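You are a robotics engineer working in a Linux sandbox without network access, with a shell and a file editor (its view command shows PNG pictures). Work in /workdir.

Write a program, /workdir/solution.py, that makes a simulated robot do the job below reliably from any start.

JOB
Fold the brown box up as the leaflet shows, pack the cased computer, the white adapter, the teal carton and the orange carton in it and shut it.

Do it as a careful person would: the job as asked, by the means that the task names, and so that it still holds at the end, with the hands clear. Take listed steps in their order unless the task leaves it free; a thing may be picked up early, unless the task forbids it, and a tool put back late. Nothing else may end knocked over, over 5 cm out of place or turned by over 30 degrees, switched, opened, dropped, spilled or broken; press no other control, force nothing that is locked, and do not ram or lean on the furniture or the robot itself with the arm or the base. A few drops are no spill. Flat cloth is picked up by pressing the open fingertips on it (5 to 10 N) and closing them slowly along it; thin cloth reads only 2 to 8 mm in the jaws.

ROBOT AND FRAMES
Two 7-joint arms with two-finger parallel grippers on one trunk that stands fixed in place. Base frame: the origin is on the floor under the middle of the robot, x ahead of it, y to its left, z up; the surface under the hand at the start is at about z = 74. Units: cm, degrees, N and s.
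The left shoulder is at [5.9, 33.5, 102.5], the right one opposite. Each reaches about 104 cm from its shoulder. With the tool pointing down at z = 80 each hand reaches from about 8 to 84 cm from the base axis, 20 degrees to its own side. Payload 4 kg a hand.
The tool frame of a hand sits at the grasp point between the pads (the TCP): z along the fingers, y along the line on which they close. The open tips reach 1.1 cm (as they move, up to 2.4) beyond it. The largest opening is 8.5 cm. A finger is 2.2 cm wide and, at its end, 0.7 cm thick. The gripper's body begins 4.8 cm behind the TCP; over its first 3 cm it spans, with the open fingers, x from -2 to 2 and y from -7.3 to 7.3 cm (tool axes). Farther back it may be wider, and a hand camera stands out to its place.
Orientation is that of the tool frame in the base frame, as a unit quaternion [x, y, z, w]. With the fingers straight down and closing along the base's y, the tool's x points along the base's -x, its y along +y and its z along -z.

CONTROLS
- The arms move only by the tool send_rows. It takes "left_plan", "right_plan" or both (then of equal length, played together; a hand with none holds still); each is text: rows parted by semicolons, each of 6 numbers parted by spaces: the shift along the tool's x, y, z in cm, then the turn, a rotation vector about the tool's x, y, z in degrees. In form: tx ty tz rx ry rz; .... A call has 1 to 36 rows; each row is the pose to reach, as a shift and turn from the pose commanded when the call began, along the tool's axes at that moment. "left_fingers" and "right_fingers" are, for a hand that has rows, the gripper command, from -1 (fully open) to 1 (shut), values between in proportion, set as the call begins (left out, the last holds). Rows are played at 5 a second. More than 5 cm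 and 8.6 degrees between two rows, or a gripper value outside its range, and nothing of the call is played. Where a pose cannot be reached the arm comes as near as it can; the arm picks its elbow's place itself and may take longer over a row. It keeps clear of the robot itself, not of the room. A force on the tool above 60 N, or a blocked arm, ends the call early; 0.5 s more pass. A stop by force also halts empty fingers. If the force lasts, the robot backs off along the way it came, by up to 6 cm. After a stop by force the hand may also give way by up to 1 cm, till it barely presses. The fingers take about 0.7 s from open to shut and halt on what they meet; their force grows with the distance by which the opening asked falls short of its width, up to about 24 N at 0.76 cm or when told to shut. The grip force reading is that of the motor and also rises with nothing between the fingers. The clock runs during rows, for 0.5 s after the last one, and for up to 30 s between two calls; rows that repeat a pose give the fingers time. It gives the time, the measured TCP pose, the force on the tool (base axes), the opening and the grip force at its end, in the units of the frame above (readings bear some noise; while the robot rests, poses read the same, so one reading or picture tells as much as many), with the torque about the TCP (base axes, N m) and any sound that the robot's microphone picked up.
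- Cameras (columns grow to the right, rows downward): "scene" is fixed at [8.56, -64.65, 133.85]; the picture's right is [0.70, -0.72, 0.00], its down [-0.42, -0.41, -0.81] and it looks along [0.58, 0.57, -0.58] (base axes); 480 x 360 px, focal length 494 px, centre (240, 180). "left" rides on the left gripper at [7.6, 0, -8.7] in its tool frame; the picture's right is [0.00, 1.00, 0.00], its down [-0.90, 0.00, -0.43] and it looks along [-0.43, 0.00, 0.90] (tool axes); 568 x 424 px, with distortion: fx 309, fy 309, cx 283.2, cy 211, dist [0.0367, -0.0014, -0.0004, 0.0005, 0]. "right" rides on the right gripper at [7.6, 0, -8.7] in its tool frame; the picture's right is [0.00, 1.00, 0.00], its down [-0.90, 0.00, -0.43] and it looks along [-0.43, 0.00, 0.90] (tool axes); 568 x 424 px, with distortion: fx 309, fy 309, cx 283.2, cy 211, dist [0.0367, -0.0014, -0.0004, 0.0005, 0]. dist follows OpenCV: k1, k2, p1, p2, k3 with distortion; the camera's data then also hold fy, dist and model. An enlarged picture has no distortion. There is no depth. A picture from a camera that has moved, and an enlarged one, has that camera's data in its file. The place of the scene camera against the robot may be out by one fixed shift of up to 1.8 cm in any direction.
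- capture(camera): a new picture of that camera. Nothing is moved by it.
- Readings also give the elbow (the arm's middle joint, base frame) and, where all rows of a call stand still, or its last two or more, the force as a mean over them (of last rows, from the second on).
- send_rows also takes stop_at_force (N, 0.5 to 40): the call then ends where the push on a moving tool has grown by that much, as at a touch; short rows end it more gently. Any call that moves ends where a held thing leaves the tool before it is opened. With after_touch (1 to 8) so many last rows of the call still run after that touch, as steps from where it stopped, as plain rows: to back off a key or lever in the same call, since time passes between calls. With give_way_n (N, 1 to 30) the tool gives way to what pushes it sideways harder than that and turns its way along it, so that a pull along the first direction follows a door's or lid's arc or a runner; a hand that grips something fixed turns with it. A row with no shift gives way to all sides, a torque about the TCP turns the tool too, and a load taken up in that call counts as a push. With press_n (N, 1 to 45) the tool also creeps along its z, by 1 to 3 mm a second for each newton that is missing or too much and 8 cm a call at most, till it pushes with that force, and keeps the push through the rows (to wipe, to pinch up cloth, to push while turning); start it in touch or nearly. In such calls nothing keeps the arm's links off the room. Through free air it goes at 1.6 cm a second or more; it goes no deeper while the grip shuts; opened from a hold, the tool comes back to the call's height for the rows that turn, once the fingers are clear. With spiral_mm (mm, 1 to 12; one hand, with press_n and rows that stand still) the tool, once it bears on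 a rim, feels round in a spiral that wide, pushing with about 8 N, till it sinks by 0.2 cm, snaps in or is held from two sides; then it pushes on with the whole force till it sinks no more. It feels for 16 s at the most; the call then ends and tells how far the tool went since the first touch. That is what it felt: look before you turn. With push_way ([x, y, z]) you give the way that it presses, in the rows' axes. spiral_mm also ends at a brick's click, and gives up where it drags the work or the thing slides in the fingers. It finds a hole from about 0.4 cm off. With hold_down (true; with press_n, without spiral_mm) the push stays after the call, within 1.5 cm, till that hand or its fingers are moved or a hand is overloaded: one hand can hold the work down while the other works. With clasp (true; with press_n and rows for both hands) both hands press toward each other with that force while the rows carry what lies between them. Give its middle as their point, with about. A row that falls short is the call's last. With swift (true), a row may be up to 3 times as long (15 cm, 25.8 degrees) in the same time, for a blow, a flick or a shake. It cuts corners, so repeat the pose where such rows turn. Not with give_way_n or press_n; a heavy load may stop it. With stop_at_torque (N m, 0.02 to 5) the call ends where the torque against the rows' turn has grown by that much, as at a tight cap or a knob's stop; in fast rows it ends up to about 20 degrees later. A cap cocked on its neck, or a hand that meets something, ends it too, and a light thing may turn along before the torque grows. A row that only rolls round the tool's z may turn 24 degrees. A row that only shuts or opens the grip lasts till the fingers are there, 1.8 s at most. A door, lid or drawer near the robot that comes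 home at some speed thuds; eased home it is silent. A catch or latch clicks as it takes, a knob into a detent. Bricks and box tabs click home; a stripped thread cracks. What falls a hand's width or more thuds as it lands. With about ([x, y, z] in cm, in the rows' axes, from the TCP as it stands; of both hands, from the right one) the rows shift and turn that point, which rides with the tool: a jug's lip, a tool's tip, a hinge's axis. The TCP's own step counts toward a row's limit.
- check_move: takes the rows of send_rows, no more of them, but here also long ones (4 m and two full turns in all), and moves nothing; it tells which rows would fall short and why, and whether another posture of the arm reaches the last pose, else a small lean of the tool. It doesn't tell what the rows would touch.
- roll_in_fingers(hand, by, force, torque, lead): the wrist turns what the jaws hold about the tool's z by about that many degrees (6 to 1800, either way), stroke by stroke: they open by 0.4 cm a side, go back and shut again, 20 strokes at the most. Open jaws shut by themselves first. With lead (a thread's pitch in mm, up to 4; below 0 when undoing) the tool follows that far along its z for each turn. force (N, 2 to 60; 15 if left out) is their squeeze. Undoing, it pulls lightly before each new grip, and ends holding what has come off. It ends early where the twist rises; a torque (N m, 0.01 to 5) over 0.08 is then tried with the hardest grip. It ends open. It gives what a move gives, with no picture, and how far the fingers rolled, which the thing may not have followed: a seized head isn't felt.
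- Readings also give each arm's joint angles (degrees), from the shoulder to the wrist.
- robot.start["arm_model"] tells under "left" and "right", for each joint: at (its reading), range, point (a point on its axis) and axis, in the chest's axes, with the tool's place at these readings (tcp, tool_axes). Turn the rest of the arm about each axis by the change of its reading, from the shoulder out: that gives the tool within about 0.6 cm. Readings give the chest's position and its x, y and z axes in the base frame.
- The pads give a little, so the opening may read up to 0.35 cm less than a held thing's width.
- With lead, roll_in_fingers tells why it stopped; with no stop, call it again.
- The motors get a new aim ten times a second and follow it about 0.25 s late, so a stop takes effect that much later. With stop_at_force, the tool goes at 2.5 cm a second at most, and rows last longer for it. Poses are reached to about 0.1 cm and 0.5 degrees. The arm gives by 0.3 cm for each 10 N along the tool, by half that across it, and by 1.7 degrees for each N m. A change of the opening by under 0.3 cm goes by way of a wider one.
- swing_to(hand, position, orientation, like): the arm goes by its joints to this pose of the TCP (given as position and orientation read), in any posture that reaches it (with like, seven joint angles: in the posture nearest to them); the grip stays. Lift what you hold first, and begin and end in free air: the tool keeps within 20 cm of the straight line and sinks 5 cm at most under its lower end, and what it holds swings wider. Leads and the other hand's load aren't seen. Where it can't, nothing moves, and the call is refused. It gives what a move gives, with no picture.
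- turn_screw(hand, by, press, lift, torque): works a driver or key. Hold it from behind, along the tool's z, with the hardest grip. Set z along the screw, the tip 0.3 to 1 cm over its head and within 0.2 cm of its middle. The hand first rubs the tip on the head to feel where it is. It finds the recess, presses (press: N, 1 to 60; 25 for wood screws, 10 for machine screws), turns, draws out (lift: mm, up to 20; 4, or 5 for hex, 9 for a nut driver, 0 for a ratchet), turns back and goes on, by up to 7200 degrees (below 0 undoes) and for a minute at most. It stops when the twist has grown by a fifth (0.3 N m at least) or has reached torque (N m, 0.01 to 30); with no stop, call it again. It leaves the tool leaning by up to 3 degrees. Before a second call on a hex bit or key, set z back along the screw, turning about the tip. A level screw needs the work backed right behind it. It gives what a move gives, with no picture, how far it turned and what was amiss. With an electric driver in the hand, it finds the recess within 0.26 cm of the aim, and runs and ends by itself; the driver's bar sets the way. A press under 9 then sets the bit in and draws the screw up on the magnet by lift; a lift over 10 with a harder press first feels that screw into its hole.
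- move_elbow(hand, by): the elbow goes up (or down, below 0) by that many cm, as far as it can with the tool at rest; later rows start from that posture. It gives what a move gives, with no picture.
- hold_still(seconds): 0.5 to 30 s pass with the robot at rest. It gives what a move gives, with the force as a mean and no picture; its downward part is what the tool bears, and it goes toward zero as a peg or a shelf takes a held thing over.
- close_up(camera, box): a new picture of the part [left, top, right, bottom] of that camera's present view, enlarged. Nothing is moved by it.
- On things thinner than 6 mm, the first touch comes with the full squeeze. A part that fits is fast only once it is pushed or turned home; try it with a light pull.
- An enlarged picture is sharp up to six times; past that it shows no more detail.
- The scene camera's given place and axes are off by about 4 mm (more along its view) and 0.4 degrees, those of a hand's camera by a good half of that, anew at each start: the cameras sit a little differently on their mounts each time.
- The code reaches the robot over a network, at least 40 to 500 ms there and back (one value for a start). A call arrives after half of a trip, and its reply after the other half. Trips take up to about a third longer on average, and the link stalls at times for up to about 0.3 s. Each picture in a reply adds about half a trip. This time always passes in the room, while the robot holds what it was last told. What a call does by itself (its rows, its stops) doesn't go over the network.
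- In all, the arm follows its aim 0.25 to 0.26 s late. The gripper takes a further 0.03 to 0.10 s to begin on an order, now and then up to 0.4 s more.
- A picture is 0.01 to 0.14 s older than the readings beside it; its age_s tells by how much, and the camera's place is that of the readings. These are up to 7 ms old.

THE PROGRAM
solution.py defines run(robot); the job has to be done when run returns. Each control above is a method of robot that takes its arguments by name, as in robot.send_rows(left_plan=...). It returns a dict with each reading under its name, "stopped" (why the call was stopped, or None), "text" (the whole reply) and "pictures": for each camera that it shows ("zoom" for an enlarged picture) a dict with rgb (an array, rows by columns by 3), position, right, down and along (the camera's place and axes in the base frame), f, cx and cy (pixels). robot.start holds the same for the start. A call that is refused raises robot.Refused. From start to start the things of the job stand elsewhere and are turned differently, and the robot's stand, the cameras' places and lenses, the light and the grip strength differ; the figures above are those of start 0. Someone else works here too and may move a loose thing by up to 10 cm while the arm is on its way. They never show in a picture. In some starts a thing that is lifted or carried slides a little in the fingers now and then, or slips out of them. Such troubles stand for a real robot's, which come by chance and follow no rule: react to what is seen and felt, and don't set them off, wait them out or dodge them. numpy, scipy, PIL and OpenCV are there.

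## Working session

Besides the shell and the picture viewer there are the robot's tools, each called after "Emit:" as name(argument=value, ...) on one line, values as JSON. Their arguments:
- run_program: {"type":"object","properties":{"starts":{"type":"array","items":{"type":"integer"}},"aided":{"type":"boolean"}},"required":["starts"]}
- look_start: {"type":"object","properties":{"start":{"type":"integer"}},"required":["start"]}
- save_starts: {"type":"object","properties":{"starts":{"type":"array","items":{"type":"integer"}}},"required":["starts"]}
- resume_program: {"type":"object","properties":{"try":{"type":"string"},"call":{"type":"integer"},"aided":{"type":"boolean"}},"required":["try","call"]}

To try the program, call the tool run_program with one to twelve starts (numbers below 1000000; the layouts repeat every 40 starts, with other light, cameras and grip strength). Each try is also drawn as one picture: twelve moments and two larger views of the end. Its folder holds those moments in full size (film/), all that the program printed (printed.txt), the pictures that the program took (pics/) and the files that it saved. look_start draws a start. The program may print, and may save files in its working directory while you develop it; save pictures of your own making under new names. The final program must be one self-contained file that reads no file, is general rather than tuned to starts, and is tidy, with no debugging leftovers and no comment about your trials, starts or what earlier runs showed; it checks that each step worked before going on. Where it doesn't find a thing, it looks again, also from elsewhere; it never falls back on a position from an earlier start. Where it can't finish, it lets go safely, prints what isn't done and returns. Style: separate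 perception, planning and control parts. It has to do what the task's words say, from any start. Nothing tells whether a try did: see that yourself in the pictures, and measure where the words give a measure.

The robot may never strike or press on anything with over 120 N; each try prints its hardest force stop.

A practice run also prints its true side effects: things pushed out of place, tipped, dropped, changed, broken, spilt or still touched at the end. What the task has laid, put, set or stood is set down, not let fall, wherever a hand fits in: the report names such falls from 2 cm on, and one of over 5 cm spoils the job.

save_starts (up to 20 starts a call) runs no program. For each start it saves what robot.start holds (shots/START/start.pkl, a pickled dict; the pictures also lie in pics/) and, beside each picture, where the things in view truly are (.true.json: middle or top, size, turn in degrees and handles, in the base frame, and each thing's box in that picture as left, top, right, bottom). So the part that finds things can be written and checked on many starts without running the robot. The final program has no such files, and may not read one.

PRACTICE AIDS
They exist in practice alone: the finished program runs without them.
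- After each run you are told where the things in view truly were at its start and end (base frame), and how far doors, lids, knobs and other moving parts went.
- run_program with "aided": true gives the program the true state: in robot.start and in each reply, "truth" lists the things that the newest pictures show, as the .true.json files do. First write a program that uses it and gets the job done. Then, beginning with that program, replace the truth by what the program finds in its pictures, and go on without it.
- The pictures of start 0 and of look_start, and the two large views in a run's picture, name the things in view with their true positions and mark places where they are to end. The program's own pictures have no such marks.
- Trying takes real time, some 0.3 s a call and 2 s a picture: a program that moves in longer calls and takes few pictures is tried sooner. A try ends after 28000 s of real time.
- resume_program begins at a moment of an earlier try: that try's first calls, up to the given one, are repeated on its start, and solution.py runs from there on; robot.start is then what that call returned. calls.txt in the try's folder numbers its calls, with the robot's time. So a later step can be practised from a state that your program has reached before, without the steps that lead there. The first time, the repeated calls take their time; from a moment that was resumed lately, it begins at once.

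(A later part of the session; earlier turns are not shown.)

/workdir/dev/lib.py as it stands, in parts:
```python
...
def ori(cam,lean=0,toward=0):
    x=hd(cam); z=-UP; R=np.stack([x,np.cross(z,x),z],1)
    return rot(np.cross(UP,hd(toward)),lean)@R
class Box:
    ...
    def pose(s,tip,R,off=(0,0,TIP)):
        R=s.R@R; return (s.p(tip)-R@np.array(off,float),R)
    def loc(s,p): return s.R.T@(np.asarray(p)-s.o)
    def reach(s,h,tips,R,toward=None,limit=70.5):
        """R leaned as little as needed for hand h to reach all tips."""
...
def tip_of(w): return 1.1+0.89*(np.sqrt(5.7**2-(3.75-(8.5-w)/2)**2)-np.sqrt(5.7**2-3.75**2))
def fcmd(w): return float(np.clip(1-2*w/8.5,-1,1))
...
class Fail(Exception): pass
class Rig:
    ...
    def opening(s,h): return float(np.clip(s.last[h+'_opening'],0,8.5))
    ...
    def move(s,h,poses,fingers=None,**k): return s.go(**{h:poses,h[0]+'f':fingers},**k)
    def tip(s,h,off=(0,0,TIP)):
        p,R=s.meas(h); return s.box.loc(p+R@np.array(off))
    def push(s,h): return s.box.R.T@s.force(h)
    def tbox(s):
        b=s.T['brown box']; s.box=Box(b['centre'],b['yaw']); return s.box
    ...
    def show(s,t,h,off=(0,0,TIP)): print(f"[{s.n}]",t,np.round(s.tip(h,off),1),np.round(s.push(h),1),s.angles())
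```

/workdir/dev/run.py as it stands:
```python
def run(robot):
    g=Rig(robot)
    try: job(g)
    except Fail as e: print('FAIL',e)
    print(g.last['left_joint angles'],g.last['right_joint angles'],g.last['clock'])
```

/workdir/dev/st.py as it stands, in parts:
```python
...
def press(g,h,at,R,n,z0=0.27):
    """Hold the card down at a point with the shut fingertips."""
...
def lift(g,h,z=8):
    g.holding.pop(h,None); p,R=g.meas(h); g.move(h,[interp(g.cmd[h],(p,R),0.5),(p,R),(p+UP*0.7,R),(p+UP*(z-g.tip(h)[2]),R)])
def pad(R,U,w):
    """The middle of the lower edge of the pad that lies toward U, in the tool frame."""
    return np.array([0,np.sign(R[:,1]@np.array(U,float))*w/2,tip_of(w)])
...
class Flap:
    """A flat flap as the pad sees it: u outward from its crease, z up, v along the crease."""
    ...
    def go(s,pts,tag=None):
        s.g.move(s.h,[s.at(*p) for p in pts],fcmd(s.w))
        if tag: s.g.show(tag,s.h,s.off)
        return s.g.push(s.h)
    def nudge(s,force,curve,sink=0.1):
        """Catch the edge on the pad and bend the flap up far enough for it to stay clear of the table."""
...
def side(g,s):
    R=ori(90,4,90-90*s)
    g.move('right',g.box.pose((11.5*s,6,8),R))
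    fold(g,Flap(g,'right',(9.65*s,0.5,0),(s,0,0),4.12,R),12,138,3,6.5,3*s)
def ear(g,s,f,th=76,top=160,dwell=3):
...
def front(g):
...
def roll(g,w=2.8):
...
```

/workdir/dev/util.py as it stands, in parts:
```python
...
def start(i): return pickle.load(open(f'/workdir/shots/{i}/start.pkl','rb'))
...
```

```bash
cd /workdir; cat dev/st.py; echo -------; cat dev/e.py; echo ------; cat dev/x.py; echo ------; cat dev/run.py; cat dev/mk.sh
```

```text
LIKE={'left':[-8,21,-27,90,10,71,-21],'right':[-6,34,-43,82,23,73,-39]}
WORLD=Box((0,0),180)
def home(g):
    for h,y in (('left',20),('right',-22)):
        g.swing(h,WORLD.pose((-45,-y,30),ori(180,20,0)),LIKE[h])
def press(g,h,at,R,n,z0=0.27):
    """Hold the card down at a point with the shut fingertips."""
    B=g.box; c=np.array([*at,z0+1.1*abs(R[2,0])+0.65*abs(R[2,1])])
    g.move(h,[B.pose(c+UP*z,R) for z in (5,0.5,0,-0.3,-0.5,-0.5,-0.5)],1)
    for want in (0.65*n,n,n,n):
        f=g.push(h)
        if f[2]>0.9*n and np.hypot(*f[:2])<4: break
        c=c+np.clip((f-UP*want)/(16,16,22),-0.9,0.9); g.move(h,[B.pose(c-UP*0.5,R)]*3)
    g.holding[h]=g.cmd[h]; g.tbox(); g.show('hold',h)
def lift(g,h,z=8):
    g.holding.pop(h,None); p,R=g.meas(h); g.move(h,[interp(g.cmd[h],(p,R),0.5),(p,R),(p+UP*0.7,R),(p+UP*(z-g.tip(h)[2]),R)])
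def pad(R,U,w):
    """The middle of the lower edge of the pad that lies toward U, in the tool frame."""
    return np.array([0,np.sign(R[:,1]@np.array(U,float))*w/2,tip_of(w)])
def drag(g,goal):
    for _ in range(6):
        B=g.tbox(); d=goal.o-B.o; dy=(goal.yaw-B.yaw+180)%360-180; print('drag',d,dy)
        if np.linalg.norm(d)<1 and abs(dy)<2.5: return
        k=min(1.4,12/np.linalg.norm(d),30/max(abs(dy),1e-3)); F=[Box(B.o+k*d*t,B.yaw+k*dy*t*t) for t in np.linspace(0,1,2+int(k*max(np.linalg.norm(d),abs(dy)/2.5)/0.8))]
        A={'left':(0,-8),'right':(0,14)}; O={'left':WORLD.R@ori(180,20,-60),'right':WORLD.R@ori(180,8,40)}
        def at(F,dz,h): R=O[h]; return (F.p((*A[h],0.27+dz+1.1*abs(R[2,0])+0.65*abs(R[2,1])))-R[:,2]*TIP,R)
        g.go(**{h:[at(B,z,h) for z in (6,1,0.2,-0.2)]+[at(f,-0.2,h) for f in F]+[at(F[-1],z,h) for z in (-0.2,0.7,6)] for h in HANDS},lf=1,rf=1)
class Flap:
    """A flat flap as the pad sees it: u outward from its crease, z up, v along the crease."""
    def __init__(s,g,h,H,U,L,R,w=6.5):
        s.g,s.h,s.H,s.U,s.L,s.R,s.w=g,h,np.array(H,float),np.array(U,float),L,R,w; s.off=pad(R,U,w)
    def at(s,u,z,v=0): return s.g.box.pose(s.H+s.U*u+UP*(z+1.1*abs(s.R[2,0]))+np.cross(UP,s.U)*v,s.R,s.off)
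    def go(s,pts,tag=None):
        s.g.move(s.h,[s.at(*p) for p in pts],fcmd(s.w))
        if tag: s.g.show(tag,s.h,s.off)
        return s.g.push(s.h)
    def nudge(s,force,curve,sink=0.1):
        """Catch the edge on the pad and bend the flap up far enough for it to stay clear of the table."""
        L=s.L; u=L-force/15
        f=s.go([(L+0.9,3),(L+0.9,0.8),(L+0.9,0.2),(L+0.8,-sink),(L+0.1,-sink),((L+u)/2,-sink)]+[(u,-sink)]*3,'push')
        for _ in range(3):
            n=f@s.U-0.5*max(f[2],0)
            if n>0.85*force: break
            u-=min((force-n)/12,0.8); f=s.go([(u,-sink)]*3,'push')
        edge=(s.g.tip(s.h,s.off)-s.H)@s.U; squeeze=edge-u; s.H+=s.U*(edge+0.1-L)
        f=s.go([(a-0.1-squeeze,z) for a,z in curve],'nudge'); a,z=curve[-1]
        s.go([(a,z),(L+0.9,z)],'rel')
        return f@s.U>2
def arc(r,a): return (r*cosd(a)+0.135*sind(a),0.135+r*sind(a)-0.135*cosd(a))
def fold(g,F,force,top,r,dwell,v):
    L=F.L; F.go([(L+0.9,7)])
    for _ in range(3):
        if F.nudge(force,[(L*cosd(a),L*sind(a)) for a in range(4,37,4)]): break
    else: raise Fail('nudge')
    F.go([(L+0.9,0.3),(L+0.5,0.1)]+[(L*cosd(a)-0.45,max(0.1,L*sind(a)-1.0)) for a in (10,20,28,36,44,52,60)],'under')
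    f=F.go([(*arc(r,a),v*min(1,(a-60)/40)) for a in list(range(70,top,10))+[top,top]],'over')
    if np.linalg.norm(f)<1.5: raise Fail('over')
    F.go([(*arc(r,top),v)]*int(dwell*5),'dwell')
    F.go([(*arc(r+0.3,top-28),v),(1,L+0.5,v),(1.5,8,v)],'rel'); g.tbox()
def side(g,s):
    R=ori(90,4,90-90*s)
    g.move('right',g.box.pose((11.5*s,6,8),R))
    fold(g,Flap(g,'right',(9.65*s,0.5,0),(s,0,0),4.12,R),12,138,3,6.5,3*s)
def ear(g,s,f,th=76,top=160,dwell=3):
    B=g.box; h='right'; R=B.reach(h,[(12*s,10*f,2)],ori(90))
    U=np.array([s*cosd(th),0,sind(th)]); N=np.array([-s*sind(th),0,cosd(th)]); Y=np.array([0,f,0.]); H=np.array([9.65*s,7.1*f,0.135])
    def at(e,v=3.2,u=2.6,z=2.0):
        d=cosd(e)*Y+sind(e)*N; n=sind(e)*Y-cosd(e)*N
        c=H+u*U+v*d+n*(0.135+0.75*abs(n[0])+1.1*abs(n[1])); return B.pose((c[0],c[1],z),R)
    g.move(h,[at(-20,z=6.5),at(-20)]+[at(e) for e in (0,15,30,45,60,75,90,90)],1); g.show('ear90',h)
    g.move(h,[at(e) for e in np.linspace(105,top,5)]+[at(top)]*int(dwell*5)); g.show('ear top',h)
    g.move(h,[at(top-25),at(top-50,z=4),at(top-50,z=6.5)]); g.show('ear rel',h); g.tbox()
def front(g):
    h='left'; F=Flap(g,h,(2,-7.4,0),(0,-1,0),8.8,ori(180,4,-90)); F.go([(9.7,7)])
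    for _ in range(3):
        if F.nudge(9,[(8.78,0.3),(8.75,0.7),(8.65,1.3),(8.45,2),(8.2,2.6),(7.9,3.2),(7.55,3.8),(7.2,4.3),(6.8,4.8)]): break
    else: raise Fail('nudge')
    F.R=g.box.reach(h,[(2,-3,5)],F.R,0)
    F.go([(9.7,0.3),(9.2,0.1),(8.2,0.2),(7.8,1),(7.2,2),(6.4,3),(5.4,3.8),(4.2,4.3)],'under')
    F.go([(u,4.5) for u in (3,2,1,0,-0.5)]+[(-0.5,4.5)]*10,'wall up')
    F.go([(1,5),(5,6),(6,12)],'rel'); g.tbox()
def roll(g,w=2.8):
    h='left'; B=g.box; R=B.reach(h,[(0,-6,2)],ori(180),0); off=pad(R,(0,1,0),w); z0=1.1*abs(R[2,0])
    def at(y,z): return B.pose((0,y,z+z0),R,off)
    g.move(h,[at(-14.5,12),at(-14.5,6.8)],fcmd(w))
    yi=-7.55-0.15+w
    for y,z in ((-11,6.8),(-8.5,6.8),(-7,6.8),(-6,6.3),(yi,5.5),(yi,4.6),(yi,3.8),(yi,3),(yi,2),(yi,1)):
        g.move(h,at(y,z),step=0.6); g.show('roll',h,off)
    p=B.pose((0,-7.05,0.9+z0),R)
    g.move(h,[g.cmd[h]]*2,fcmd(2.0)); g.show('shut',h); print(g.opening(h))
    g.move(h,[p]*3,fcmd(1.3)); g.show('shut',h); print(g.opening(h))
    g.move(h,[p]*4,1); g.show('shut',h); print(g.opening(h))
    g.move(h,[p]*3,fcmd(3)); lift(g,h,9); g.show('rel',h)
-------
def job(g):
    B=g.tbox(); far=B.o[0]>60
    home(g); B=g.tbox()
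    drag(g,Box((58.5,-24) if far else (46,-23),180))
    RL=g.box.reach('left',[(0,-2,0)],ori(-90,32,-90))
    g.go(right=g.box.pose((11.5,8,8),ori(90)),left=g.box.pose((0,-1.5,6),RL),lf=1)
    press(g,'left',(0,-1.5),RL,27)
    side(g,1)
    g.move('right',[g.box.pose((x,y,8),ori(90)) for x,y in ((8,6),(-8,6))])
    side(g,-1)
    lift(g,'left'); press(g,'left',(0,-14),RL,18)
    for s,f in ((-1,1),(1,1),(1,-1),(-1,-1)): ear(g,s,f)
    lift(g,'left'); RR=ori(180,28,90)
    g.go(left=g.box.pose((0,-15,9),ori(180,10,-60)),right=g.box.pose((0,4,8),RR))
    press(g,'right',(1,4),RR,25)
    front(g); roll(g); lift(g,'right')
------
def test(g,F,force,sink,zs):
    L=F.L; u=L-force/12; g.tbox()
    F.go([(L+0.9,3),(L+0.9,3),(L+0.9,0.8),(L+0.9,0.2),(L+0.8,-sink),(L+0.1,-sink),((L+u)/2,-sink)]+[(u,-sink)]*3,'push'); print(g.last['right_opening'],g.last['right_grasp_force'],g.last['right_wrist_torque'],np.round(g.box.R.T@g.meas('right')[1][:,2],3))
    for z in zs:
        f=F.go([(u,z)]*2,f' z{z}'); print('     ',g.T['brown box right side']['now'],g.last['right_opening'])
        if f@F.U<1.5: break
    F.go([(L+1,z),(L+1,3)],'rel')
def job(g):
    g.tbox(); g.holding['left']=g.cmd['left']
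    for w,t in ((6.5,4),(8.5,4)):
        test(g,Flap(g,'right',(9.65,0.5,0),(1,0,0),4.12,ori(90,t,0),w),12,0.1,(0.05,0.2,0.35,0.5,0.7))
------
def run(robot):
    g=Rig(robot)
    try: job(g)
    except Fail as e: print('FAIL',e)
    print(g.last['left_joint angles'],g.last['right_joint angles'],g.last['clock'])
cd /workdir; cat dev/lib.py dev/st.py dev/e.py dev/run.py > solution.py; python3 -m py_compile solution.py
```

View /workdir/start0/pics/000_scene.png

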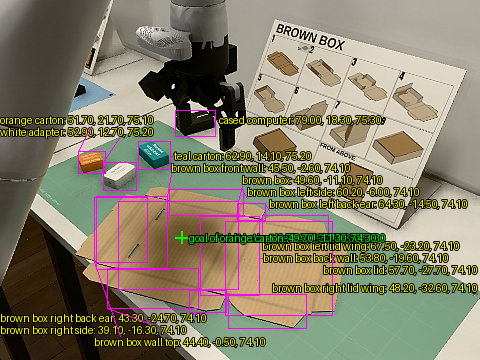

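```bash
cd /workdir; for r in 019_start11 020_start27 021_start27; do echo == $r; cat runs/$r/printed.txt | cut -c1-150 | head -60; done
```

```text
== 019_start11
[4] hold [-0.1  3.7  0.4] [ 2.   0.7 24.8] box[55.3, -17.2, 74.1] 174.0 t0
[5] push [ -0.1 -16.    0.1] [-1.1 -4.5  1.2] 
[6]  z0.1 [ -0.1 -16.    0.1] [-0.7 -5.2  0. ] 
      [0.5, -0.0, -0.0]
[7]  z0.25 [ -0.1 -16.    0.3] [-0.1 -3.6 -0.2] 
      [1.3, 0.4, 0.2]
[8]  z0.5 [ -0.1 -16.    0.6] [ 2.6 -6.7 -1.5] FW2
      [2.2, 1.3, 1.1]
[9]  z0.8 [ -0.1 -15.9   0.9] [ 0.7 -5.5  0.7] WT2 IW2
      [3.4, 2.3, 2.0]
[10]  z1.2 [ -0.1 -15.9   1.3] [ 0.3 -5.9  0.3] FW5
      [5.1, 3.6, 3.0]
[11]  z1.7 [ -0.1 -15.7   1.8] [-1.2 -6.3  0.6] FW7 WT5 IW4
      [7.1, 4.9, 4.2]
[12]  z2.3 [ -0.1 -15.6   2.4] [-0.1 -5.5  0.7] FW9 WT7 IW6
      [9.3, 6.7, 5.8]
[13]  z3 [ -0.1 -15.3   3. ] [ 0.6 -6.2 -0.3] FW12 WT9 IW8
      [12.3, 8.8, 7.6]
[14]  z4 [ -0.1 -14.4   4. ] [-0.1  0.3 -0.1] FW0 WT0 IW0
      [0.3, 0.0, 0.2]
[15] rel [  0.1 -17.2   7.2] [ 0.5 -0.9 -0.7] 
== 020_start27
drag [-4.8 -4.9  0. ] 3.0
drag [-0.1  0.7  0. ] 1.0
[9] hold [-0.1 -1.4  0.9] [ 0.4  0.6 23.8] box[46.1, -23.7, 74.1] 179.0 t0
[12] push [13.6  0.5 -0.1] [ 8.1 -1.8  1.4] 
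[13] push [13.3  0.6 -0.1] [10.1 -0.7  3.2] box[46.4, -23.7, 74.1] 180.0 t0
[14] push [13.2  0.6 -0.1] [11.3 -0.8  2.6] box[46.5, -23.7, 74.1] 180.0 t0
[15] push [13.   0.6 -0.1] [11.4  1.5  2.3] box[46.8, -23.6, 74.1] -180.0 t0
  STOP 16 stopped in row 3 (right hand): the held thing left the tool; the commanded pose is now the measured one
[17] nudge [11.4  0.5  2.5] [-0.3 -1.1 -0.3] box[46.9, -23.7, 74.1] -180.0 t0
[18] rel [14.1  0.6  2.5] [-0.1  0.8 -0.5] 
[19] push [12.8  0.5 -0.1] [ 7.2 -1.1  2. ] 
[20] push [12.7  0.5 -0.1] [12.6 -1.9  3.3] box[47.0, -23.7, 74.1] -180.0 t0
  STOP 21 stopped in row 3 (right hand): the held thing left the tool; the commanded pose is now the measured one
[22] nudge [11.   0.5  2.4] [0.2 0.5 0.4] box[47.2, -23.7, 74.1] -179.0 t0
[23] rel [13.8  0.5  2.4] [ 0.3 -0.7  0.1] 
[24] push [12.5  0.5 -0.1] [ 6.3 -0.3  1.6] 
[25] push [12.4  0.6 -0.1] [12.9 -1.6  2. ] box[47.3, -23.7, 74.1] -179.0 t0
  STOP 26 stopped in row 3 (right hand): the held thing left the tool; the commanded pose is now the measured one
[27] nudge [10.6  0.4  2.4] [ 0.1  0.1 -0.2] box[47.5, -23.7, 74.1] -179.0 t0
[28] rel [13.4  0.4  2.4] [-0.2  0.1  0.4] 
FAIL nudge
[27.7, 58.7, -26.6, 83.9, -8.9, 18.3, -118.6] [15.4, 28.8, -2.8, 134.7, 10.7, 12.9, -119.4] 65.2
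== 021_start27
[1] push [13.2  0.6 -0.1] [9.3 0.4 4.6] box[46.6, -23.7, 74.1] 180.0 t0
6.43 7.7 [-0.11, 0.02, -0.02] [-0.07 -0.   -1.  ]
[2]  z0.05 [13.2  0.6 -0.1] [ 7.5 -0.1  3.4] 
      0.2 6.4
[3]  z0.2 [13.3  0.6 -0. ] [ 8.6 -1.7  0.5] 
      0.8 6.36
  STOP 4 stopped in row 2 (right hand): the held thing left the tool; the commanded pose is now the measured one
[5]  z0.35 [12.8  0.5  0.4] [ 0.2 -0.1  0.2] box[46.8, -23.8, 74.1] 180.0 t0
      0.3 6.58
[6] rel [14.9  0.5  3. ] [0.4 0.3 0.2] box[46.7, -23.8, 74.1] 180.0 t0
[7] push [13.   0.5 -0.1] [3.1 0.8 0.9] box[47.4, -23.8, 74.1] 180.0 t0
8.52 0.4 [0.0, 0.12, 0.0] [-0.06 -0.   -1.  ]
[8]  z0.05 [13.   0.5 -0.1] [ 2.3 -0.2 -1.3] box[47.4, -23.8, 74.1] -180.0 t0
      1.4 8.52
[9]  z0.2 [12.9  0.5  0.1] [ 2.3  0.7 -1.2] RS3 box[47.5, -23.8, 74.1] -180.0 t0
      2.9 8.52
[10]  z0.35 [12.7  0.4  0.3] [-0.3  0.1 -0.5] RS1 box[47.6, -23.8, 74.1] -180.0 t0
      1.1 8.52
[11] rel [14.7  0.5  3. ] [ 0.1  0.3 -0.1] 
[27.3, 58.7, -27.5, 84.5, -7.2, 17.9, -119.9] [13.4, 28.8, -4.2, 134.4, 12.5, 13.2, -119.3] 53.1
```

```bash
cd /workdir; cat > dev/x.py <<'EOF'
def test(g,F,force,sink,zs,name):
    L=F.L; u=L-force/15; g.tbox()
    def rep(t):
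        print(f'  {t} tip',np.round(g.tip(F.h,F.off),2),'f',np.round(g.push(F.h),1),g.T['brown box '+name]['now'],g.last['right_opening'],g.last['right_grasp_force'],np.round(g.box.loc(g.T['brown box']['centre'])[0],1))
    f=F.go([(L+0.9,3),(L+0.9,3),(L+0.9,0.8),(L+0.9,0.2),(L+0.8,-sink),(L+0.1,-sink),((L+u)/2,-sink)]+[(u,-sink)]*3); rep('push')
    for _ in range(2):
        if f@F.U>0.85*force: break
        u-=(force-f@F.U)/12; f=F.go([(u,-sink)]*3); rep('push')
    z0=-sink
    for z in zs:
        du=L-np.sqrt(L*L-max(z-0.2,0)**2)
        f=F.go([(u-du,(z+z0)/2)]+[(u-du,z)]*3); rep(f'z{z}'); z0=z
        if f@F.U<1.5: break
    F.go([(L+1,z),(L+1,3)]); rep('rel')
def job(g):
    g.tbox(); g.holding['left']=g.cmd['left']
    test(g,Flap(g,'right',(9.65,0.5,0),(1,0,0),4.12,ori(90,5,0),8.5),9,0.1,(0.15,0.4,0.7,1.0,1.4,1.9,2.4),'right side')
    g.move('right',[g.box.pose((x,y,8),ori(90)) for x,y in ((10,6),(-8,6))])
    test(g,Flap(g,'right',(-9.65,0.5,0),(-1,0,0),4.12,ori(90,5,180),8.5),9,0.1,(0.15,0.4,0.7,1.0,1.4,1.9,2.4),'left side')
EOF
cat dev/lib.py dev/st.py dev/x.py dev/run.py > solution.py
```

```text
(no output)
```

Emit:
resume_program(try="runs/020_start27", call=11, aided=true)

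```text
start 27: the program ran to its end; ended at 66 s after 18 calls; force stops 0; side effects: kit box is still touched; picture: runs/022_start27/film.png
truly, at the start (base frame, cm): brown box middle [50.8, -18.1, 74.1], turned 177.0 degrees; cased computer middle [45.3, 10.6, 75.3], turned 16.0 degrees; brown box inside top [50.8, -18.3, 74.3], turned 177.0 degrees; white adapter middle [73.0, 17.8, 75.2], turned 124.0 degrees; teal carton middle [61.2, 8.2, 75.2], turned 102.0 degrees; orange carton middle [51.7, 2.2, 75.1], turned 65.0 degrees; brown box back wall middle [50.3, -27.6, 74.1], turned to -0.0 degrees (shut 90.0, open 0.0); brown box right back ear middle [38.6, -26.9, 74.1], turned to 0.0 degrees (shut 90.0, open 0.0); brown box lid middle [49.8, -36.5, 74.1], turned to 0.0 degrees (shut 90.0, open 0.0); brown box right side middle [39.1, -17.5, 74.1], turned to 0.0 degrees (shut 90.0, open 0.0); brown box right lid wing middle [39.0, -36.2, 74.1], turned to 0.0 degrees (shut 90.0, open 0.0); brown box left back ear middle [62.0, -28.2, 74.1], turned to 0.0 degrees (shut 90.0, open 0.0); brown box left side middle [62.5, -18.8, 74.1], turned to 0.0 degrees (shut 90.0, open 0.0); brown box left lid wing middle [60.5, -37.4, 74.1], turned to 0.0 degrees (shut 90.0, open 0.0); brown box front wall middle [51.4, -8.7, 74.1], turned to -0.0 degrees (shut 90.0, open 0.0); brown box lid flap middle [49.3, -45.0, 74.1], turned to 0.0 degrees (shut 90.0, open 0.0)
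truly, at the end (base frame, cm): brown box middle [46.1, -23.7, 74.1], turned 179.0 degrees; brown box inside top [46.1, -23.9, 74.3], turned 179.0 degrees; white adapter middle [73.0, 17.8, 75.2], turned 124.0 degrees; orange carton middle [51.7, 2.2, 75.1], turned 65.0 degrees; brown box left side middle [57.8, -23.9, 74.1], turned to 0.0 degrees (shut 90.0, open 0.0); brown box front wall middle [46.2, -14.2, 74.2], turned to 0.1 degrees (shut 90.0, open 0.0); brown box wall top middle [46.3, -11.8, 74.2], turned to 0.0 degrees (shut 90.0, open 0.0); brown box left back ear middle [57.6, -33.3, 74.1], turned to 0.0 degrees (shut 90.0, open 0.0); brown box left front ear middle [57.9, -14.3, 74.2], turned to 0.0 degrees (shut 90.0, open 0.0); brown box inner wall middle [46.3, -9.5, 74.2], turned to 0.0 degrees (shut 90.0, open 0.0); brown box right side middle [34.3, -23.5, 74.3], turned to 3.0 degrees (shut 90.0, open 0.0); brown box back wall middle [45.9, -33.2, 74.1], turned to 0.1 degrees (shut 90.0, open 0.0); brown box right front ear middle [34.5, -13.9, 74.3], turned to 0.0 degrees (shut 90.0, open 0.0); brown box right back ear middle [34.2, -32.9, 74.3], turned to 0.0 degrees (shut 90.0, open 0.0); brown box left lid wing middle [56.5, -42.6, 74.2], turned to 0.2 degrees (shut 90.0, open 0.0); brown box lid middle [45.8, -42.1, 74.2], turned to -0.1 degrees (shut 90.0, open 0.0)
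truly, parts that move: brown box back wall turns from 90 (shut) to 0 (open) degrees: -0 at the start, -0 to 0.1 on the way, 0.1 at the end; brown box right back ear turns from 90 (shut) to 0 (open) degrees: 0 at the start, 0 to 0 on the way, 0 at the end; brown box lid turns from 90 (shut) to 0 (open) degrees: 0 at the start, -0.1 to 0 on the way, -0.1 at the end; brown box right side turns from 90 (shut) to 0 (open) degrees: 0 at the start, -0.1 to 18.1 on the way, 3 at the end; brown box right lid wing turns from 90 (shut) to 0 (open) degrees: 0 at the start, 0 to 0.1 on the way, 0.1 at the end; brown box left back ear turns from 90 (shut) to 0 (open) degrees: 0 at the start, 0 to 0 on the way, 0 at the end; brown box left side turns from 90 (shut) to 0 (open) degrees: 0 at the start, 0 to 12.4 on the way, 0 at the end; brown box left lid wing turns from 90 (shut) to 0 (open) degrees: 0 at the start, 0 to 0.2 on the way, 0.2 at the end
  push tip [13.69  0.43 -0.21] f [ 7.3 -0.5  1.3] -0.1 8.53 0.1 0.0
  push tip [13.64  0.46 -0.21] f [ 8.8 -0.5 -0.4] 0.1 8.53 0.3 0.0
  z0.15 tip [13.58  0.48 -0.03] f [ 8.   0.1 -0.6] 2.4 8.56 0.8 -0.1
  z0.4 tip [13.52  0.54  0.17] f [ 8.7 -0.8 -1.5] 5.2 8.56 0.2 -0.1
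  z0.7 tip [13.48  0.55  0.43] f [ 8.2 -0.4 -2.2] 9.0 8.56 0.2 -0.1
  z1.0 tip [13.44  0.54  0.67] f [ 8.2 -0.2 -2.7] 12.4 8.56 0.8 -0.2
  z1.4 tip [13.33  0.55  1.12] f [ 7.6  0.7 -2.4] 18.1 8.56 0.2 -0.2
  z1.9 tip [12.64  0.54  1.78] f [-0.   0.1  0.3] 3.0 8.52 0.0 -0.2
  rel tip [14.75  0.5   2.98] f [ 0.8  0.5 -0.1] 3.0 8.52 0.0 -0.2
  push tip [-13.65   0.47  -0.  ] f [-5.3 -0.8  1.5] 0.0 8.52 0.4 0.0
  push tip [-13.47   0.5    0.02] f [-9.   0.1  0.7] 0.0 8.56 0.3 0.2
  z0.15 tip [-13.48   0.51   0.13] f [-8.6 -0.3 -0.7] 1.5 8.56 0.2 0.2
  z0.4 tip [-13.44   0.52   0.38] f [-7.6  0.4 -1.1] 5.2 8.56 0.8 0.2
  z0.7 tip [-13.39   0.51   0.64] f [-8.7  0.  -1.6] 9.0 8.56 0.4 0.2
  z1.0 tip [-13.33   0.5    0.88] f [-8.2  0.8 -2.3] 12.4 8.56 0.5 0.2
  z1.4 tip [-12.81   0.42   1.26] f [ 0.5  0.2 -0.2] 0.0 8.53 0.1 0.2
  rel tip [-14.94   0.48   2.89] f [ 0.1 -0.3  0.6] 0.0 8.53 0.1 0.2
[27.3, 58.8, -27.7, 84.4, -6.9, 18.1, -120.3] [0.8, 49.4, -13.9, 84.2, 11.6, 52.8, -109.0] 66.0
```

```bash
cd /workdir; python3 - <<'EOF'
s=open('dev/st.py').read()
s=s.replace("R,w=6.5):","R,w=8.5):").replace("R=ori(90,4,90-90*s)","R=ori(90,5,90-90*s)").replace("ori(180,4,-90)","ori(180,5,-90)")
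s=s.replace("for a in range(4,37,4)","for a in range(3,34,3)")
open('dev/st.py','w').write(s)
EOF
cat > dev/x.py <<'EOF'
def job(g):
    g.tbox(); g.holding['left']=g.cmd['left']
    RL=g.box.reach('left',[(0,-2,0)],ori(-90,32,-90))
    side(g,1)
    g.move('right',[g.box.pose((x,y,8),ori(90)) for x,y in ((8,6),(-8,6))])
    side(g,-1)
    lift(g,'left'); press(g,'left',(0,-14),RL,18)
    for s,f in ((-1,1),(1,1),(1,-1),(-1,-1)): ear(g,s,f)
    lift(g,'left'); RR=ori(180,28,90)
    g.go(left=g.box.pose((0,-15,9),ori(180,10,-60)),right=g.box.pose((0,4,8),RR))
    press(g,'right',(1,4),RR,25)
    front(g); roll(g); lift(g,'right')
EOF
cat dev/lib.py dev/st.py dev/x.py dev/run.py > solution.py
```

```text
(no output)
```

Emit:
resume_program(try="runs/020_start27", call=11, aided=true)

```text
start 27: the program ran to its end; ended at 166 s after 59 calls; force stops 0; side effects: kit box is still touched; kit box inner is still touched; picture: runs/023_start27/film.png
truly, at the start (base frame, cm): brown box middle [50.8, -18.1, 74.1], turned 177.0 degrees; cased computer middle [45.3, 10.6, 75.3], turned 16.0 degrees; brown box inside top [50.8, -18.3, 74.3], turned 177.0 degrees; white adapter middle [73.0, 17.8, 75.2], turned 124.0 degrees; teal carton middle [61.2, 8.2, 75.2], turned 102.0 degrees; orange carton middle [51.7, 2.2, 75.1], turned 65.0 degrees; brown box back wall middle [50.3, -27.6, 74.1], turned to -0.0 degrees (shut 90.0, open 0.0); brown box right back ear middle [38.6, -26.9, 74.1], turned to 0.0 degrees (shut 90.0, open 0.0); brown box lid middle [49.8, -36.5, 74.1], turned to 0.0 degrees (shut 90.0, open 0.0); brown box right side middle [39.1, -17.5, 74.1], turned to 0.0 degrees (shut 90.0, open 0.0); brown box right lid wing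 middle [39.0, -36.2, 74.1], turned to 0.0 degrees (shut 90.0, open 0.0); brown box left back ear middle [62.0, -28.2, 74.1], turned to 0.0 degrees (shut 90.0, open 0.0); brown box left side middle [62.5, -18.8, 74.1], turned to 0.0 degrees (shut 90.0, open 0.0); brown box left lid wing middle [60.5, -37.4, 74.1], turned to 0.0 degrees (shut 90.0, open 0.0); brown box front wall middle [51.4, -8.7, 74.1], turned to -0.0 degrees (shut 90.0, open 0.0); brown box lid flap middle [49.3, -45.0, 74.1], turned to 0.0 degrees (shut 90.0, open 0.0)
truly, at the end (base frame, cm): brown box middle [45.8, -23.8, 74.1], turned 179.0 degrees; cased computer middle [45.3, 10.6, 75.3], turned 16.0 degrees; brown box inside top [45.8, -24.0, 74.3], turned 179.0 degrees; white adapter middle [73.0, 17.8, 75.2], turned 124.0 degrees; teal carton middle [61.2, 8.2, 75.2], turned 102.0 degrees; brown box inner wall middle [46.0, -12.2, 78.5], turned to 24.3 degrees (shut 90.0, open 0.0); brown box back wall middle [45.7, -33.3, 74.2], turned to 0.3 degrees (shut 90.0, open 0.0); brown box front wall middle [45.9, -14.5, 75.0], turned to 25.5 degrees (shut 90.0, open 0.0); brown box wall top middle [46.0, -12.5, 76.2], turned to 35.3 degrees (shut 90.0, open 0.0); brown box right front ear middle [37.9, -16.6, 77.0], turned to 90.0 degrees (shut 90.0, open 0.0); brown box right back ear middle [37.6, -30.8, 76.9], turned to 89.4 degrees (shut 90.0, open 0.0); brown box left back ear middle [54.1, -31.0, 77.0], turned to 90.2 degrees (shut 90.0, open 0.0); brown box left front ear middle [54.1, -16.9, 77.1], turned to 91.3 degrees (shut 90.0, open 0.0); brown box right side middle [35.4, -23.7, 76.1], turned to 69.1 degrees (shut 90.0, open 0.0); brown box left side middle [56.3, -23.9, 76.0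], turned to 65.6 degrees (shut 90.0, open 0.0); brown box lid middle [45.6, -42.2, 74.2], turned to -0.3 degrees (shut 90.0, open 0.0)
truly, parts that move: brown box back wall turns from 90 (shut) to 0 (open) degrees: -0 at the start, -0 to 0.3 on the way, 0.3 at the end; brown box right back ear turns from 90 (shut) to 0 (open) degrees: 0 at the start, 0 to 158.5 on the way, 89.4 at the end; brown box lid turns from 90 (shut) to 0 (open) degrees: 0 at the start, -0.3 to 0.1 on the way, -0.3 at the end; brown box right side turns from 90 (shut) to 0 (open) degrees: 0 at the start, 0 to 132 on the way, 69.1 at the end; brown box right lid wing turns from 90 (shut) to 0 (open) degrees: 0 at the start, 0 to 0.1 on the way, 0.1 at the end; brown box left back ear turns from 90 (shut) to 0 (open) degrees: 0 at the start, 0 to 159.8 on the way, 90.2 at the end; brown box left side turns from 90 (shut) to 0 (open) degrees: 0 at the start, 0 to 125.3 on the way, 65.6 at the end; brown box left lid wing turns from 90 (shut) to 0 (open) degrees: 0 at the start, 0 to 0.2 on the way, 0.1 at the end
7.9] [0.5 0.5 0.4] RS77
[15] push [-13.6   0.5   0. ] [-7.1 -0.5  0.5] box[46.6, -23.7, 74.1] -179.0 t0
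[16] push [-13.2   0.6   0. ] [-8.9  0.6  0.6] box[46.3, -23.7, 74.1] -180.0 t0
[17] push [-13.    0.6   0.1] [-10.4   0.6   0.4] box[46.1, -23.7, 74.1] -180.0 t0
[18] push [-13.    0.6   0.1] [-12.3   1.5  -0.5] box[46.0, -23.7, 74.1] -180.0 t0
[19] nudge [-12.2   0.6   2.4] [-9.2  0.1  0. ] LS35 box[46.0, -23.7, 74.1] 180.0 t0
[20] rel [-14.    0.5   2.1] [0.  0.7 0.5] LS12
[21] under [-11.1   0.5   2.7] [-7.1 -0.3  2.5] LS58
[22] over [-7.2  3.4  2.4] [-2.5 -1.4  4.3] LS124 box[45.9, -23.8, 74.1] 179.0 t0
[23] dwell [-7.1  3.4  2.4] [-2.3 -1.3  3.9] 
[24] rel [-10.7   3.6   7.8] [-0.8 -0.3 -0.4] LS73
[28] hold [  0.3 -14.4   0.8] [-0.3  0.  22. ] box[45.9, -23.7, 74.2] 179.0 t0
[29] ear90 [-7.4  8.4  1.9] [0.6 1.  1.2] LS83 LBE88
[30] ear top [-8.2  4.7  1.9] [ 0.5 -0.1  0.2] LS65 LBE160
[31] ear rel [-7.   7.5  6.2] [0.3 0.1 0.7] LBE91
[32] ear90 [7.1 8.3 1.8] [0.4 1.5 1.1] RS87 RBE90
[33] ear top [8.  4.6 1.9] [-0.4  0.1  0.3] RS69 RBE158
[34] ear rel [6.8 7.4 6.2] [ 0.3 -0.1  0.4] RBE90
[35] ear90 [ 7.1 -8.4  1.9] [ 0.2 -0.5  1.1] RS89 RFE89
[36] ear top [ 8.  -4.5  1.9] [-0.6  0.1  0.2] RS69 RFE160
[37] ear rel [ 6.8 -7.3  6.4] [-0.5  1.   0.3] RFE91
[38] ear90 [-7.4 -8.3  1.9] [-0.5 -0.7  0. ] LS86 LFE90 box[45.9, -23.7, 74.1] 179.0 t0
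[39] ear top [-8.2 -4.5  1.8] [ 0.5 -0.3 -0.1] LS66 LFE162
[40] ear rel [-7.1 -7.4  6.4] [0.2 0.6 0.4] LFE92
[45] hold [0.5 4.3 0.4] [ 2.8  1.2 25.7] box[45.7, -23.3, 74.1] 179.0 t0
[47] push [  2.3 -17.1  -0.1] [  6.9 -17.4  31.5] 
[48] push [  2.2 -16.6  -0. ] [  3.3 -17.1  30. ] 
[49] push [  2.1 -16.   -0.1] [  2.9 -18.   30.1] 
[50] push [  2.1 -16.   -0.1] [  4.9 -25.9  34.1] 
  STOP 51 stopped in row 5 (left hand): the held thing left the tool; the commanded pose is now the measured one
[52] nudge [  2.  -11.9   4.8] [0.1 0.3 0.9] WT8 IW6 box[45.9, -23.9, 74.1] 179.0 t0
[53] rel [  2.  -17.2   4.9] [ 0.3 -0.3 -0.4] 
[54] push [  2.  -15.5   0. ] [-0.3 -1.1  2.5] box[45.8, -23.8, 74.1] 179.0 t0
[55] push [  2.  -15.3   0. ] [ 1.6 -8.6  4.7] 
[56] push [  2.  -15.3   0. ] [  1.8 -12.3   6.3] 
[57] nudge [  1.9 -12.7   4.7] [ 1.7 -2.6  0.5] FW23 WT24 IW19
[58] rel [  1.8 -16.2   4.9] [-0.1  0.3  1.1] FW6 WT9 IW8
[59] under [  1.8 -11.2   4.3] [ 0.5 -6.8  2.9] FW26 WT35 IW24
  HAND GAP 60 -1.4
FAIL hands would meet
[35.6, 58.4, -33.3, 67.9, 30.0, 58.4, -69.1] [-50.8, 60.4, -55.8, 114.6, 36.4, 32.1, -21.5] 165.6
```

View /workdir/runs/023_start27/film.png

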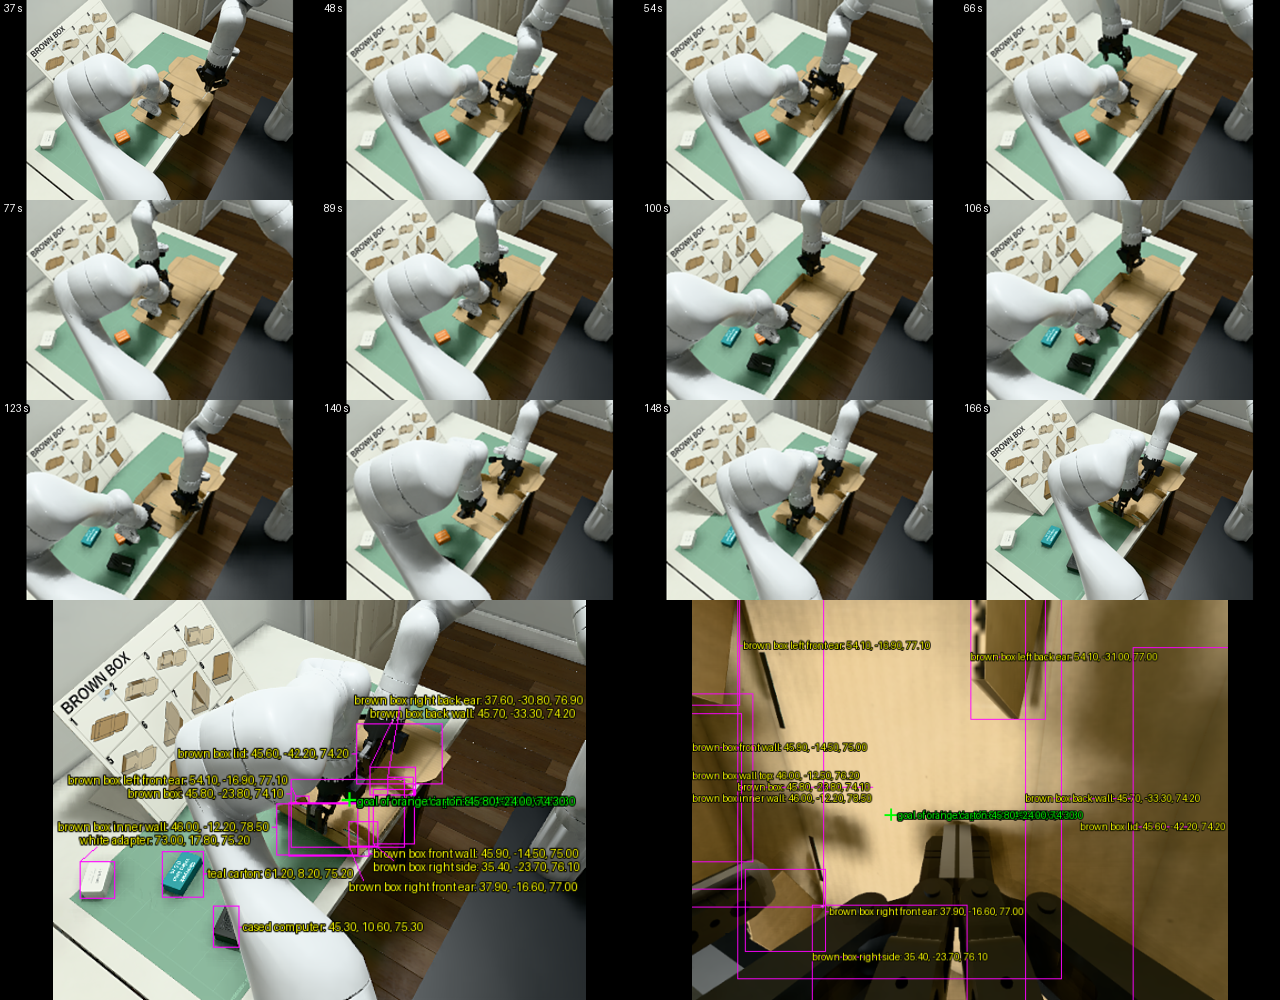

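```bash
cd /workdir; head -14 runs/023_start27/printed.txt | cut -c1-150; sed -n '52,64p' runs/023_start27/calls.txt | cut -c1-220
```

```text
[3] push [13.6  0.5 -0.2] [ 8.4 -1.6  1. ] box[46.2, -23.7, 74.1] 179.0 t0
[4] push [13.3  0.6 -0.2] [9.6 0.6 0.6] box[46.5, -23.7, 74.1] 180.0 t0
[5] push [13.1  0.6 -0.3] [11.4  0.6  1. ] box[46.6, -23.7, 74.1] -180.0 t0
[6] nudge [12.5  0.6  2.1] [10.3  1.2  1.3] RS35
[7] rel [14.   0.5  2.1] [-0.   1.   0.1] RS12
[8] under [11.   0.4  2.5] [ 6.4 -0.2  2.9] RS61
[9] over [7.  3.4 2.3] [ 2.8 -2.   4.3] RS131 box[46.7, -23.7, 74.1] -179.0 t0
[10] dwell [7.  3.4 2.3] [ 1.9 -1.6  3.9] 
[11] rel [10.4  3.6  7.9] [0.5 0.5 0.4] RS77
[15] push [-13.6   0.5   0. ] [-7.1 -0.5  0.5] box[46.6, -23.7, 74.1] -179.0 t0
[16] push [-13.2   0.6   0. ] [-8.9  0.6  0.6] box[46.3, -23.7, 74.1] -180.0 t0
[17] push [-13.    0.6   0.1] [-10.4   0.6   0.4] box[46.1, -23.7, 74.1] -180.0 t0
[18] push [-13.    0.6   0.1] [-12.3   1.5  -0.5] box[46.0, -23.7, 74.1] -180.0 t0
[19] nudge [-12.2   0.6   2.4] [-9.2  0.1  0. ] LS35 box[46.0, -23.7, 74.1] 180.0 t0
52 135.2 s send_rows
53 138.5 s send_rows
54 140.5 s send_rows
55 141.7 s send_rows
56 142.9 s send_rows
57 144.3 s send_rows
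58 146.7 s send_rows
59 147.9 s send_rows
60 149.1 s send_rows
61 150.4 s send_rows
62 152.0 s send_rows
63 153.8 s send_rows
64 155.0 s send_rows
```

```bash
cd /workdir; python3 - <<'EOF'
import pickle
s=pickle.load(open('shots/0/start.pkl','rb'))
for h in ('left','right'):
    m=s['arm_model'][h]; print(h,[ (j['at'],j['range']) for j in (m['joints'] if 'joints' in m else [])] or m.keys())
s=open('dev/st.py').read()
i=s.index('def front(g)')
s=s[:i]+'''def front(g):
    h='left'; F=Flap(g,h,(2,-7.4,0),(0,-1,0),8.8,ori(180,5,-90)); F.go([(9.7,7)])
    for _ in range(3):
        if F.nudge(9,[(8.78,0.3),(8.75,0.7),(8.65,1.3),(8.45,2),(8.2,2.6),(7.85,3.2),(7.45,3.8),(7.0,4.3),(6.5,4.8)],0): break
    else: raise Fail('nudge')
    B=g.box; R=ori(180,33,-90); off=pad(R,(0,1,0),1.3)*(0,1,0)+(0,0,TIP)
    def at(u,z): return B.pose((0,-7.4-u,z),R,off)
    g.move(h,[F.at(9.7,11),at(9.5,8)]); g.move(h,[at(9.5,8)]*3+[at(9.5,1.1)],1); g.show('down',h,off)
    for u,z in ((7,1.2),(5,1.6),(3.5,2.2),(2,3),(0.8,3.3),(0,3.3),(-0.4,3.3)):
        g.move(h,at(u,z),step=1); g.show('wall',h,off)
    g.move(h,[at(-0.4,3.3)]*15); g.show('dwell',h,off)
    g.move(h,[at(2,3.3),at(5,5),at(7,9)]); g.show('rel',h,off); g.tbox()
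def roll(g,w=4):
    h='left'; B=g.box; R=B.reach(h,[(0,-6,2)],ori(180),0); off=pad(R,(0,1,0),w); z0=1.1*abs(R[2,0])
    def at(y,z): return B.pose((0,y,z+z0),R,off)
    g.move(h,[at(-14.5,12),at(-14.5,6.8)],fcmd(w))
    for y,z in ((-10,6.8),(-8.5,6.8),(-7.5,6.8),(-6.5,6.6),(-5.5,6.2),(-4.6,5.5),(-4.3,4.7),(-4.3,3.8),(-4.3,3)):
        g.move(h,at(y,z),step=0.6); g.show('roll',h,off)
    for w,z in ((3.2,2.4),(2.4,1.8),(1.8,1.3),(1.2,1),(0,1)):
        p=B.pose((0,-7.55+max(w,1)/2,z+z0),R,(0,0,tip_of(w)))
        g.move(h,[p]*3,fcmd(w)); g.show(f'shut {g.opening(h):.2f}',h,(0,0,tip_of(w)))
    g.move(h,[p]*3,fcmd(3)); lift(g,h,9); g.show('rel',h)
'''
open('dev/st.py','w').write(s)
EOF
cat > dev/x.py <<'EOF'
def job(g):
    g.tbox(); RR=ori(180,28,90)
    press(g,'right',(1,4),RR,25)
    front(g); roll(g); lift(g,'right')
EOF
cat > dev/mx.sh <<'EOF'
cd /workdir; cat dev/lib.py dev/st.py dev/x.py dev/run.py > solution.py; python3 -m py_compile solution.py
EOF
sh dev/mx.sh; sed -n '50,55p' runs/023_start27/calls.txt
```

```text
left dict_keys(['at', 'range', 'point', 'axis', 'slides', 'tcp', 'tool_axes'])
right dict_keys(['at', 'range', 'point', 'axis', 'slides', 'tcp', 'tool_axes'])
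50 132.2 s send_rows
51 133.4 s send_rows
52 135.2 s send_rows
53 138.5 s send_rows
54 140.5 s send_rows
55 141.7 s send_rows
```

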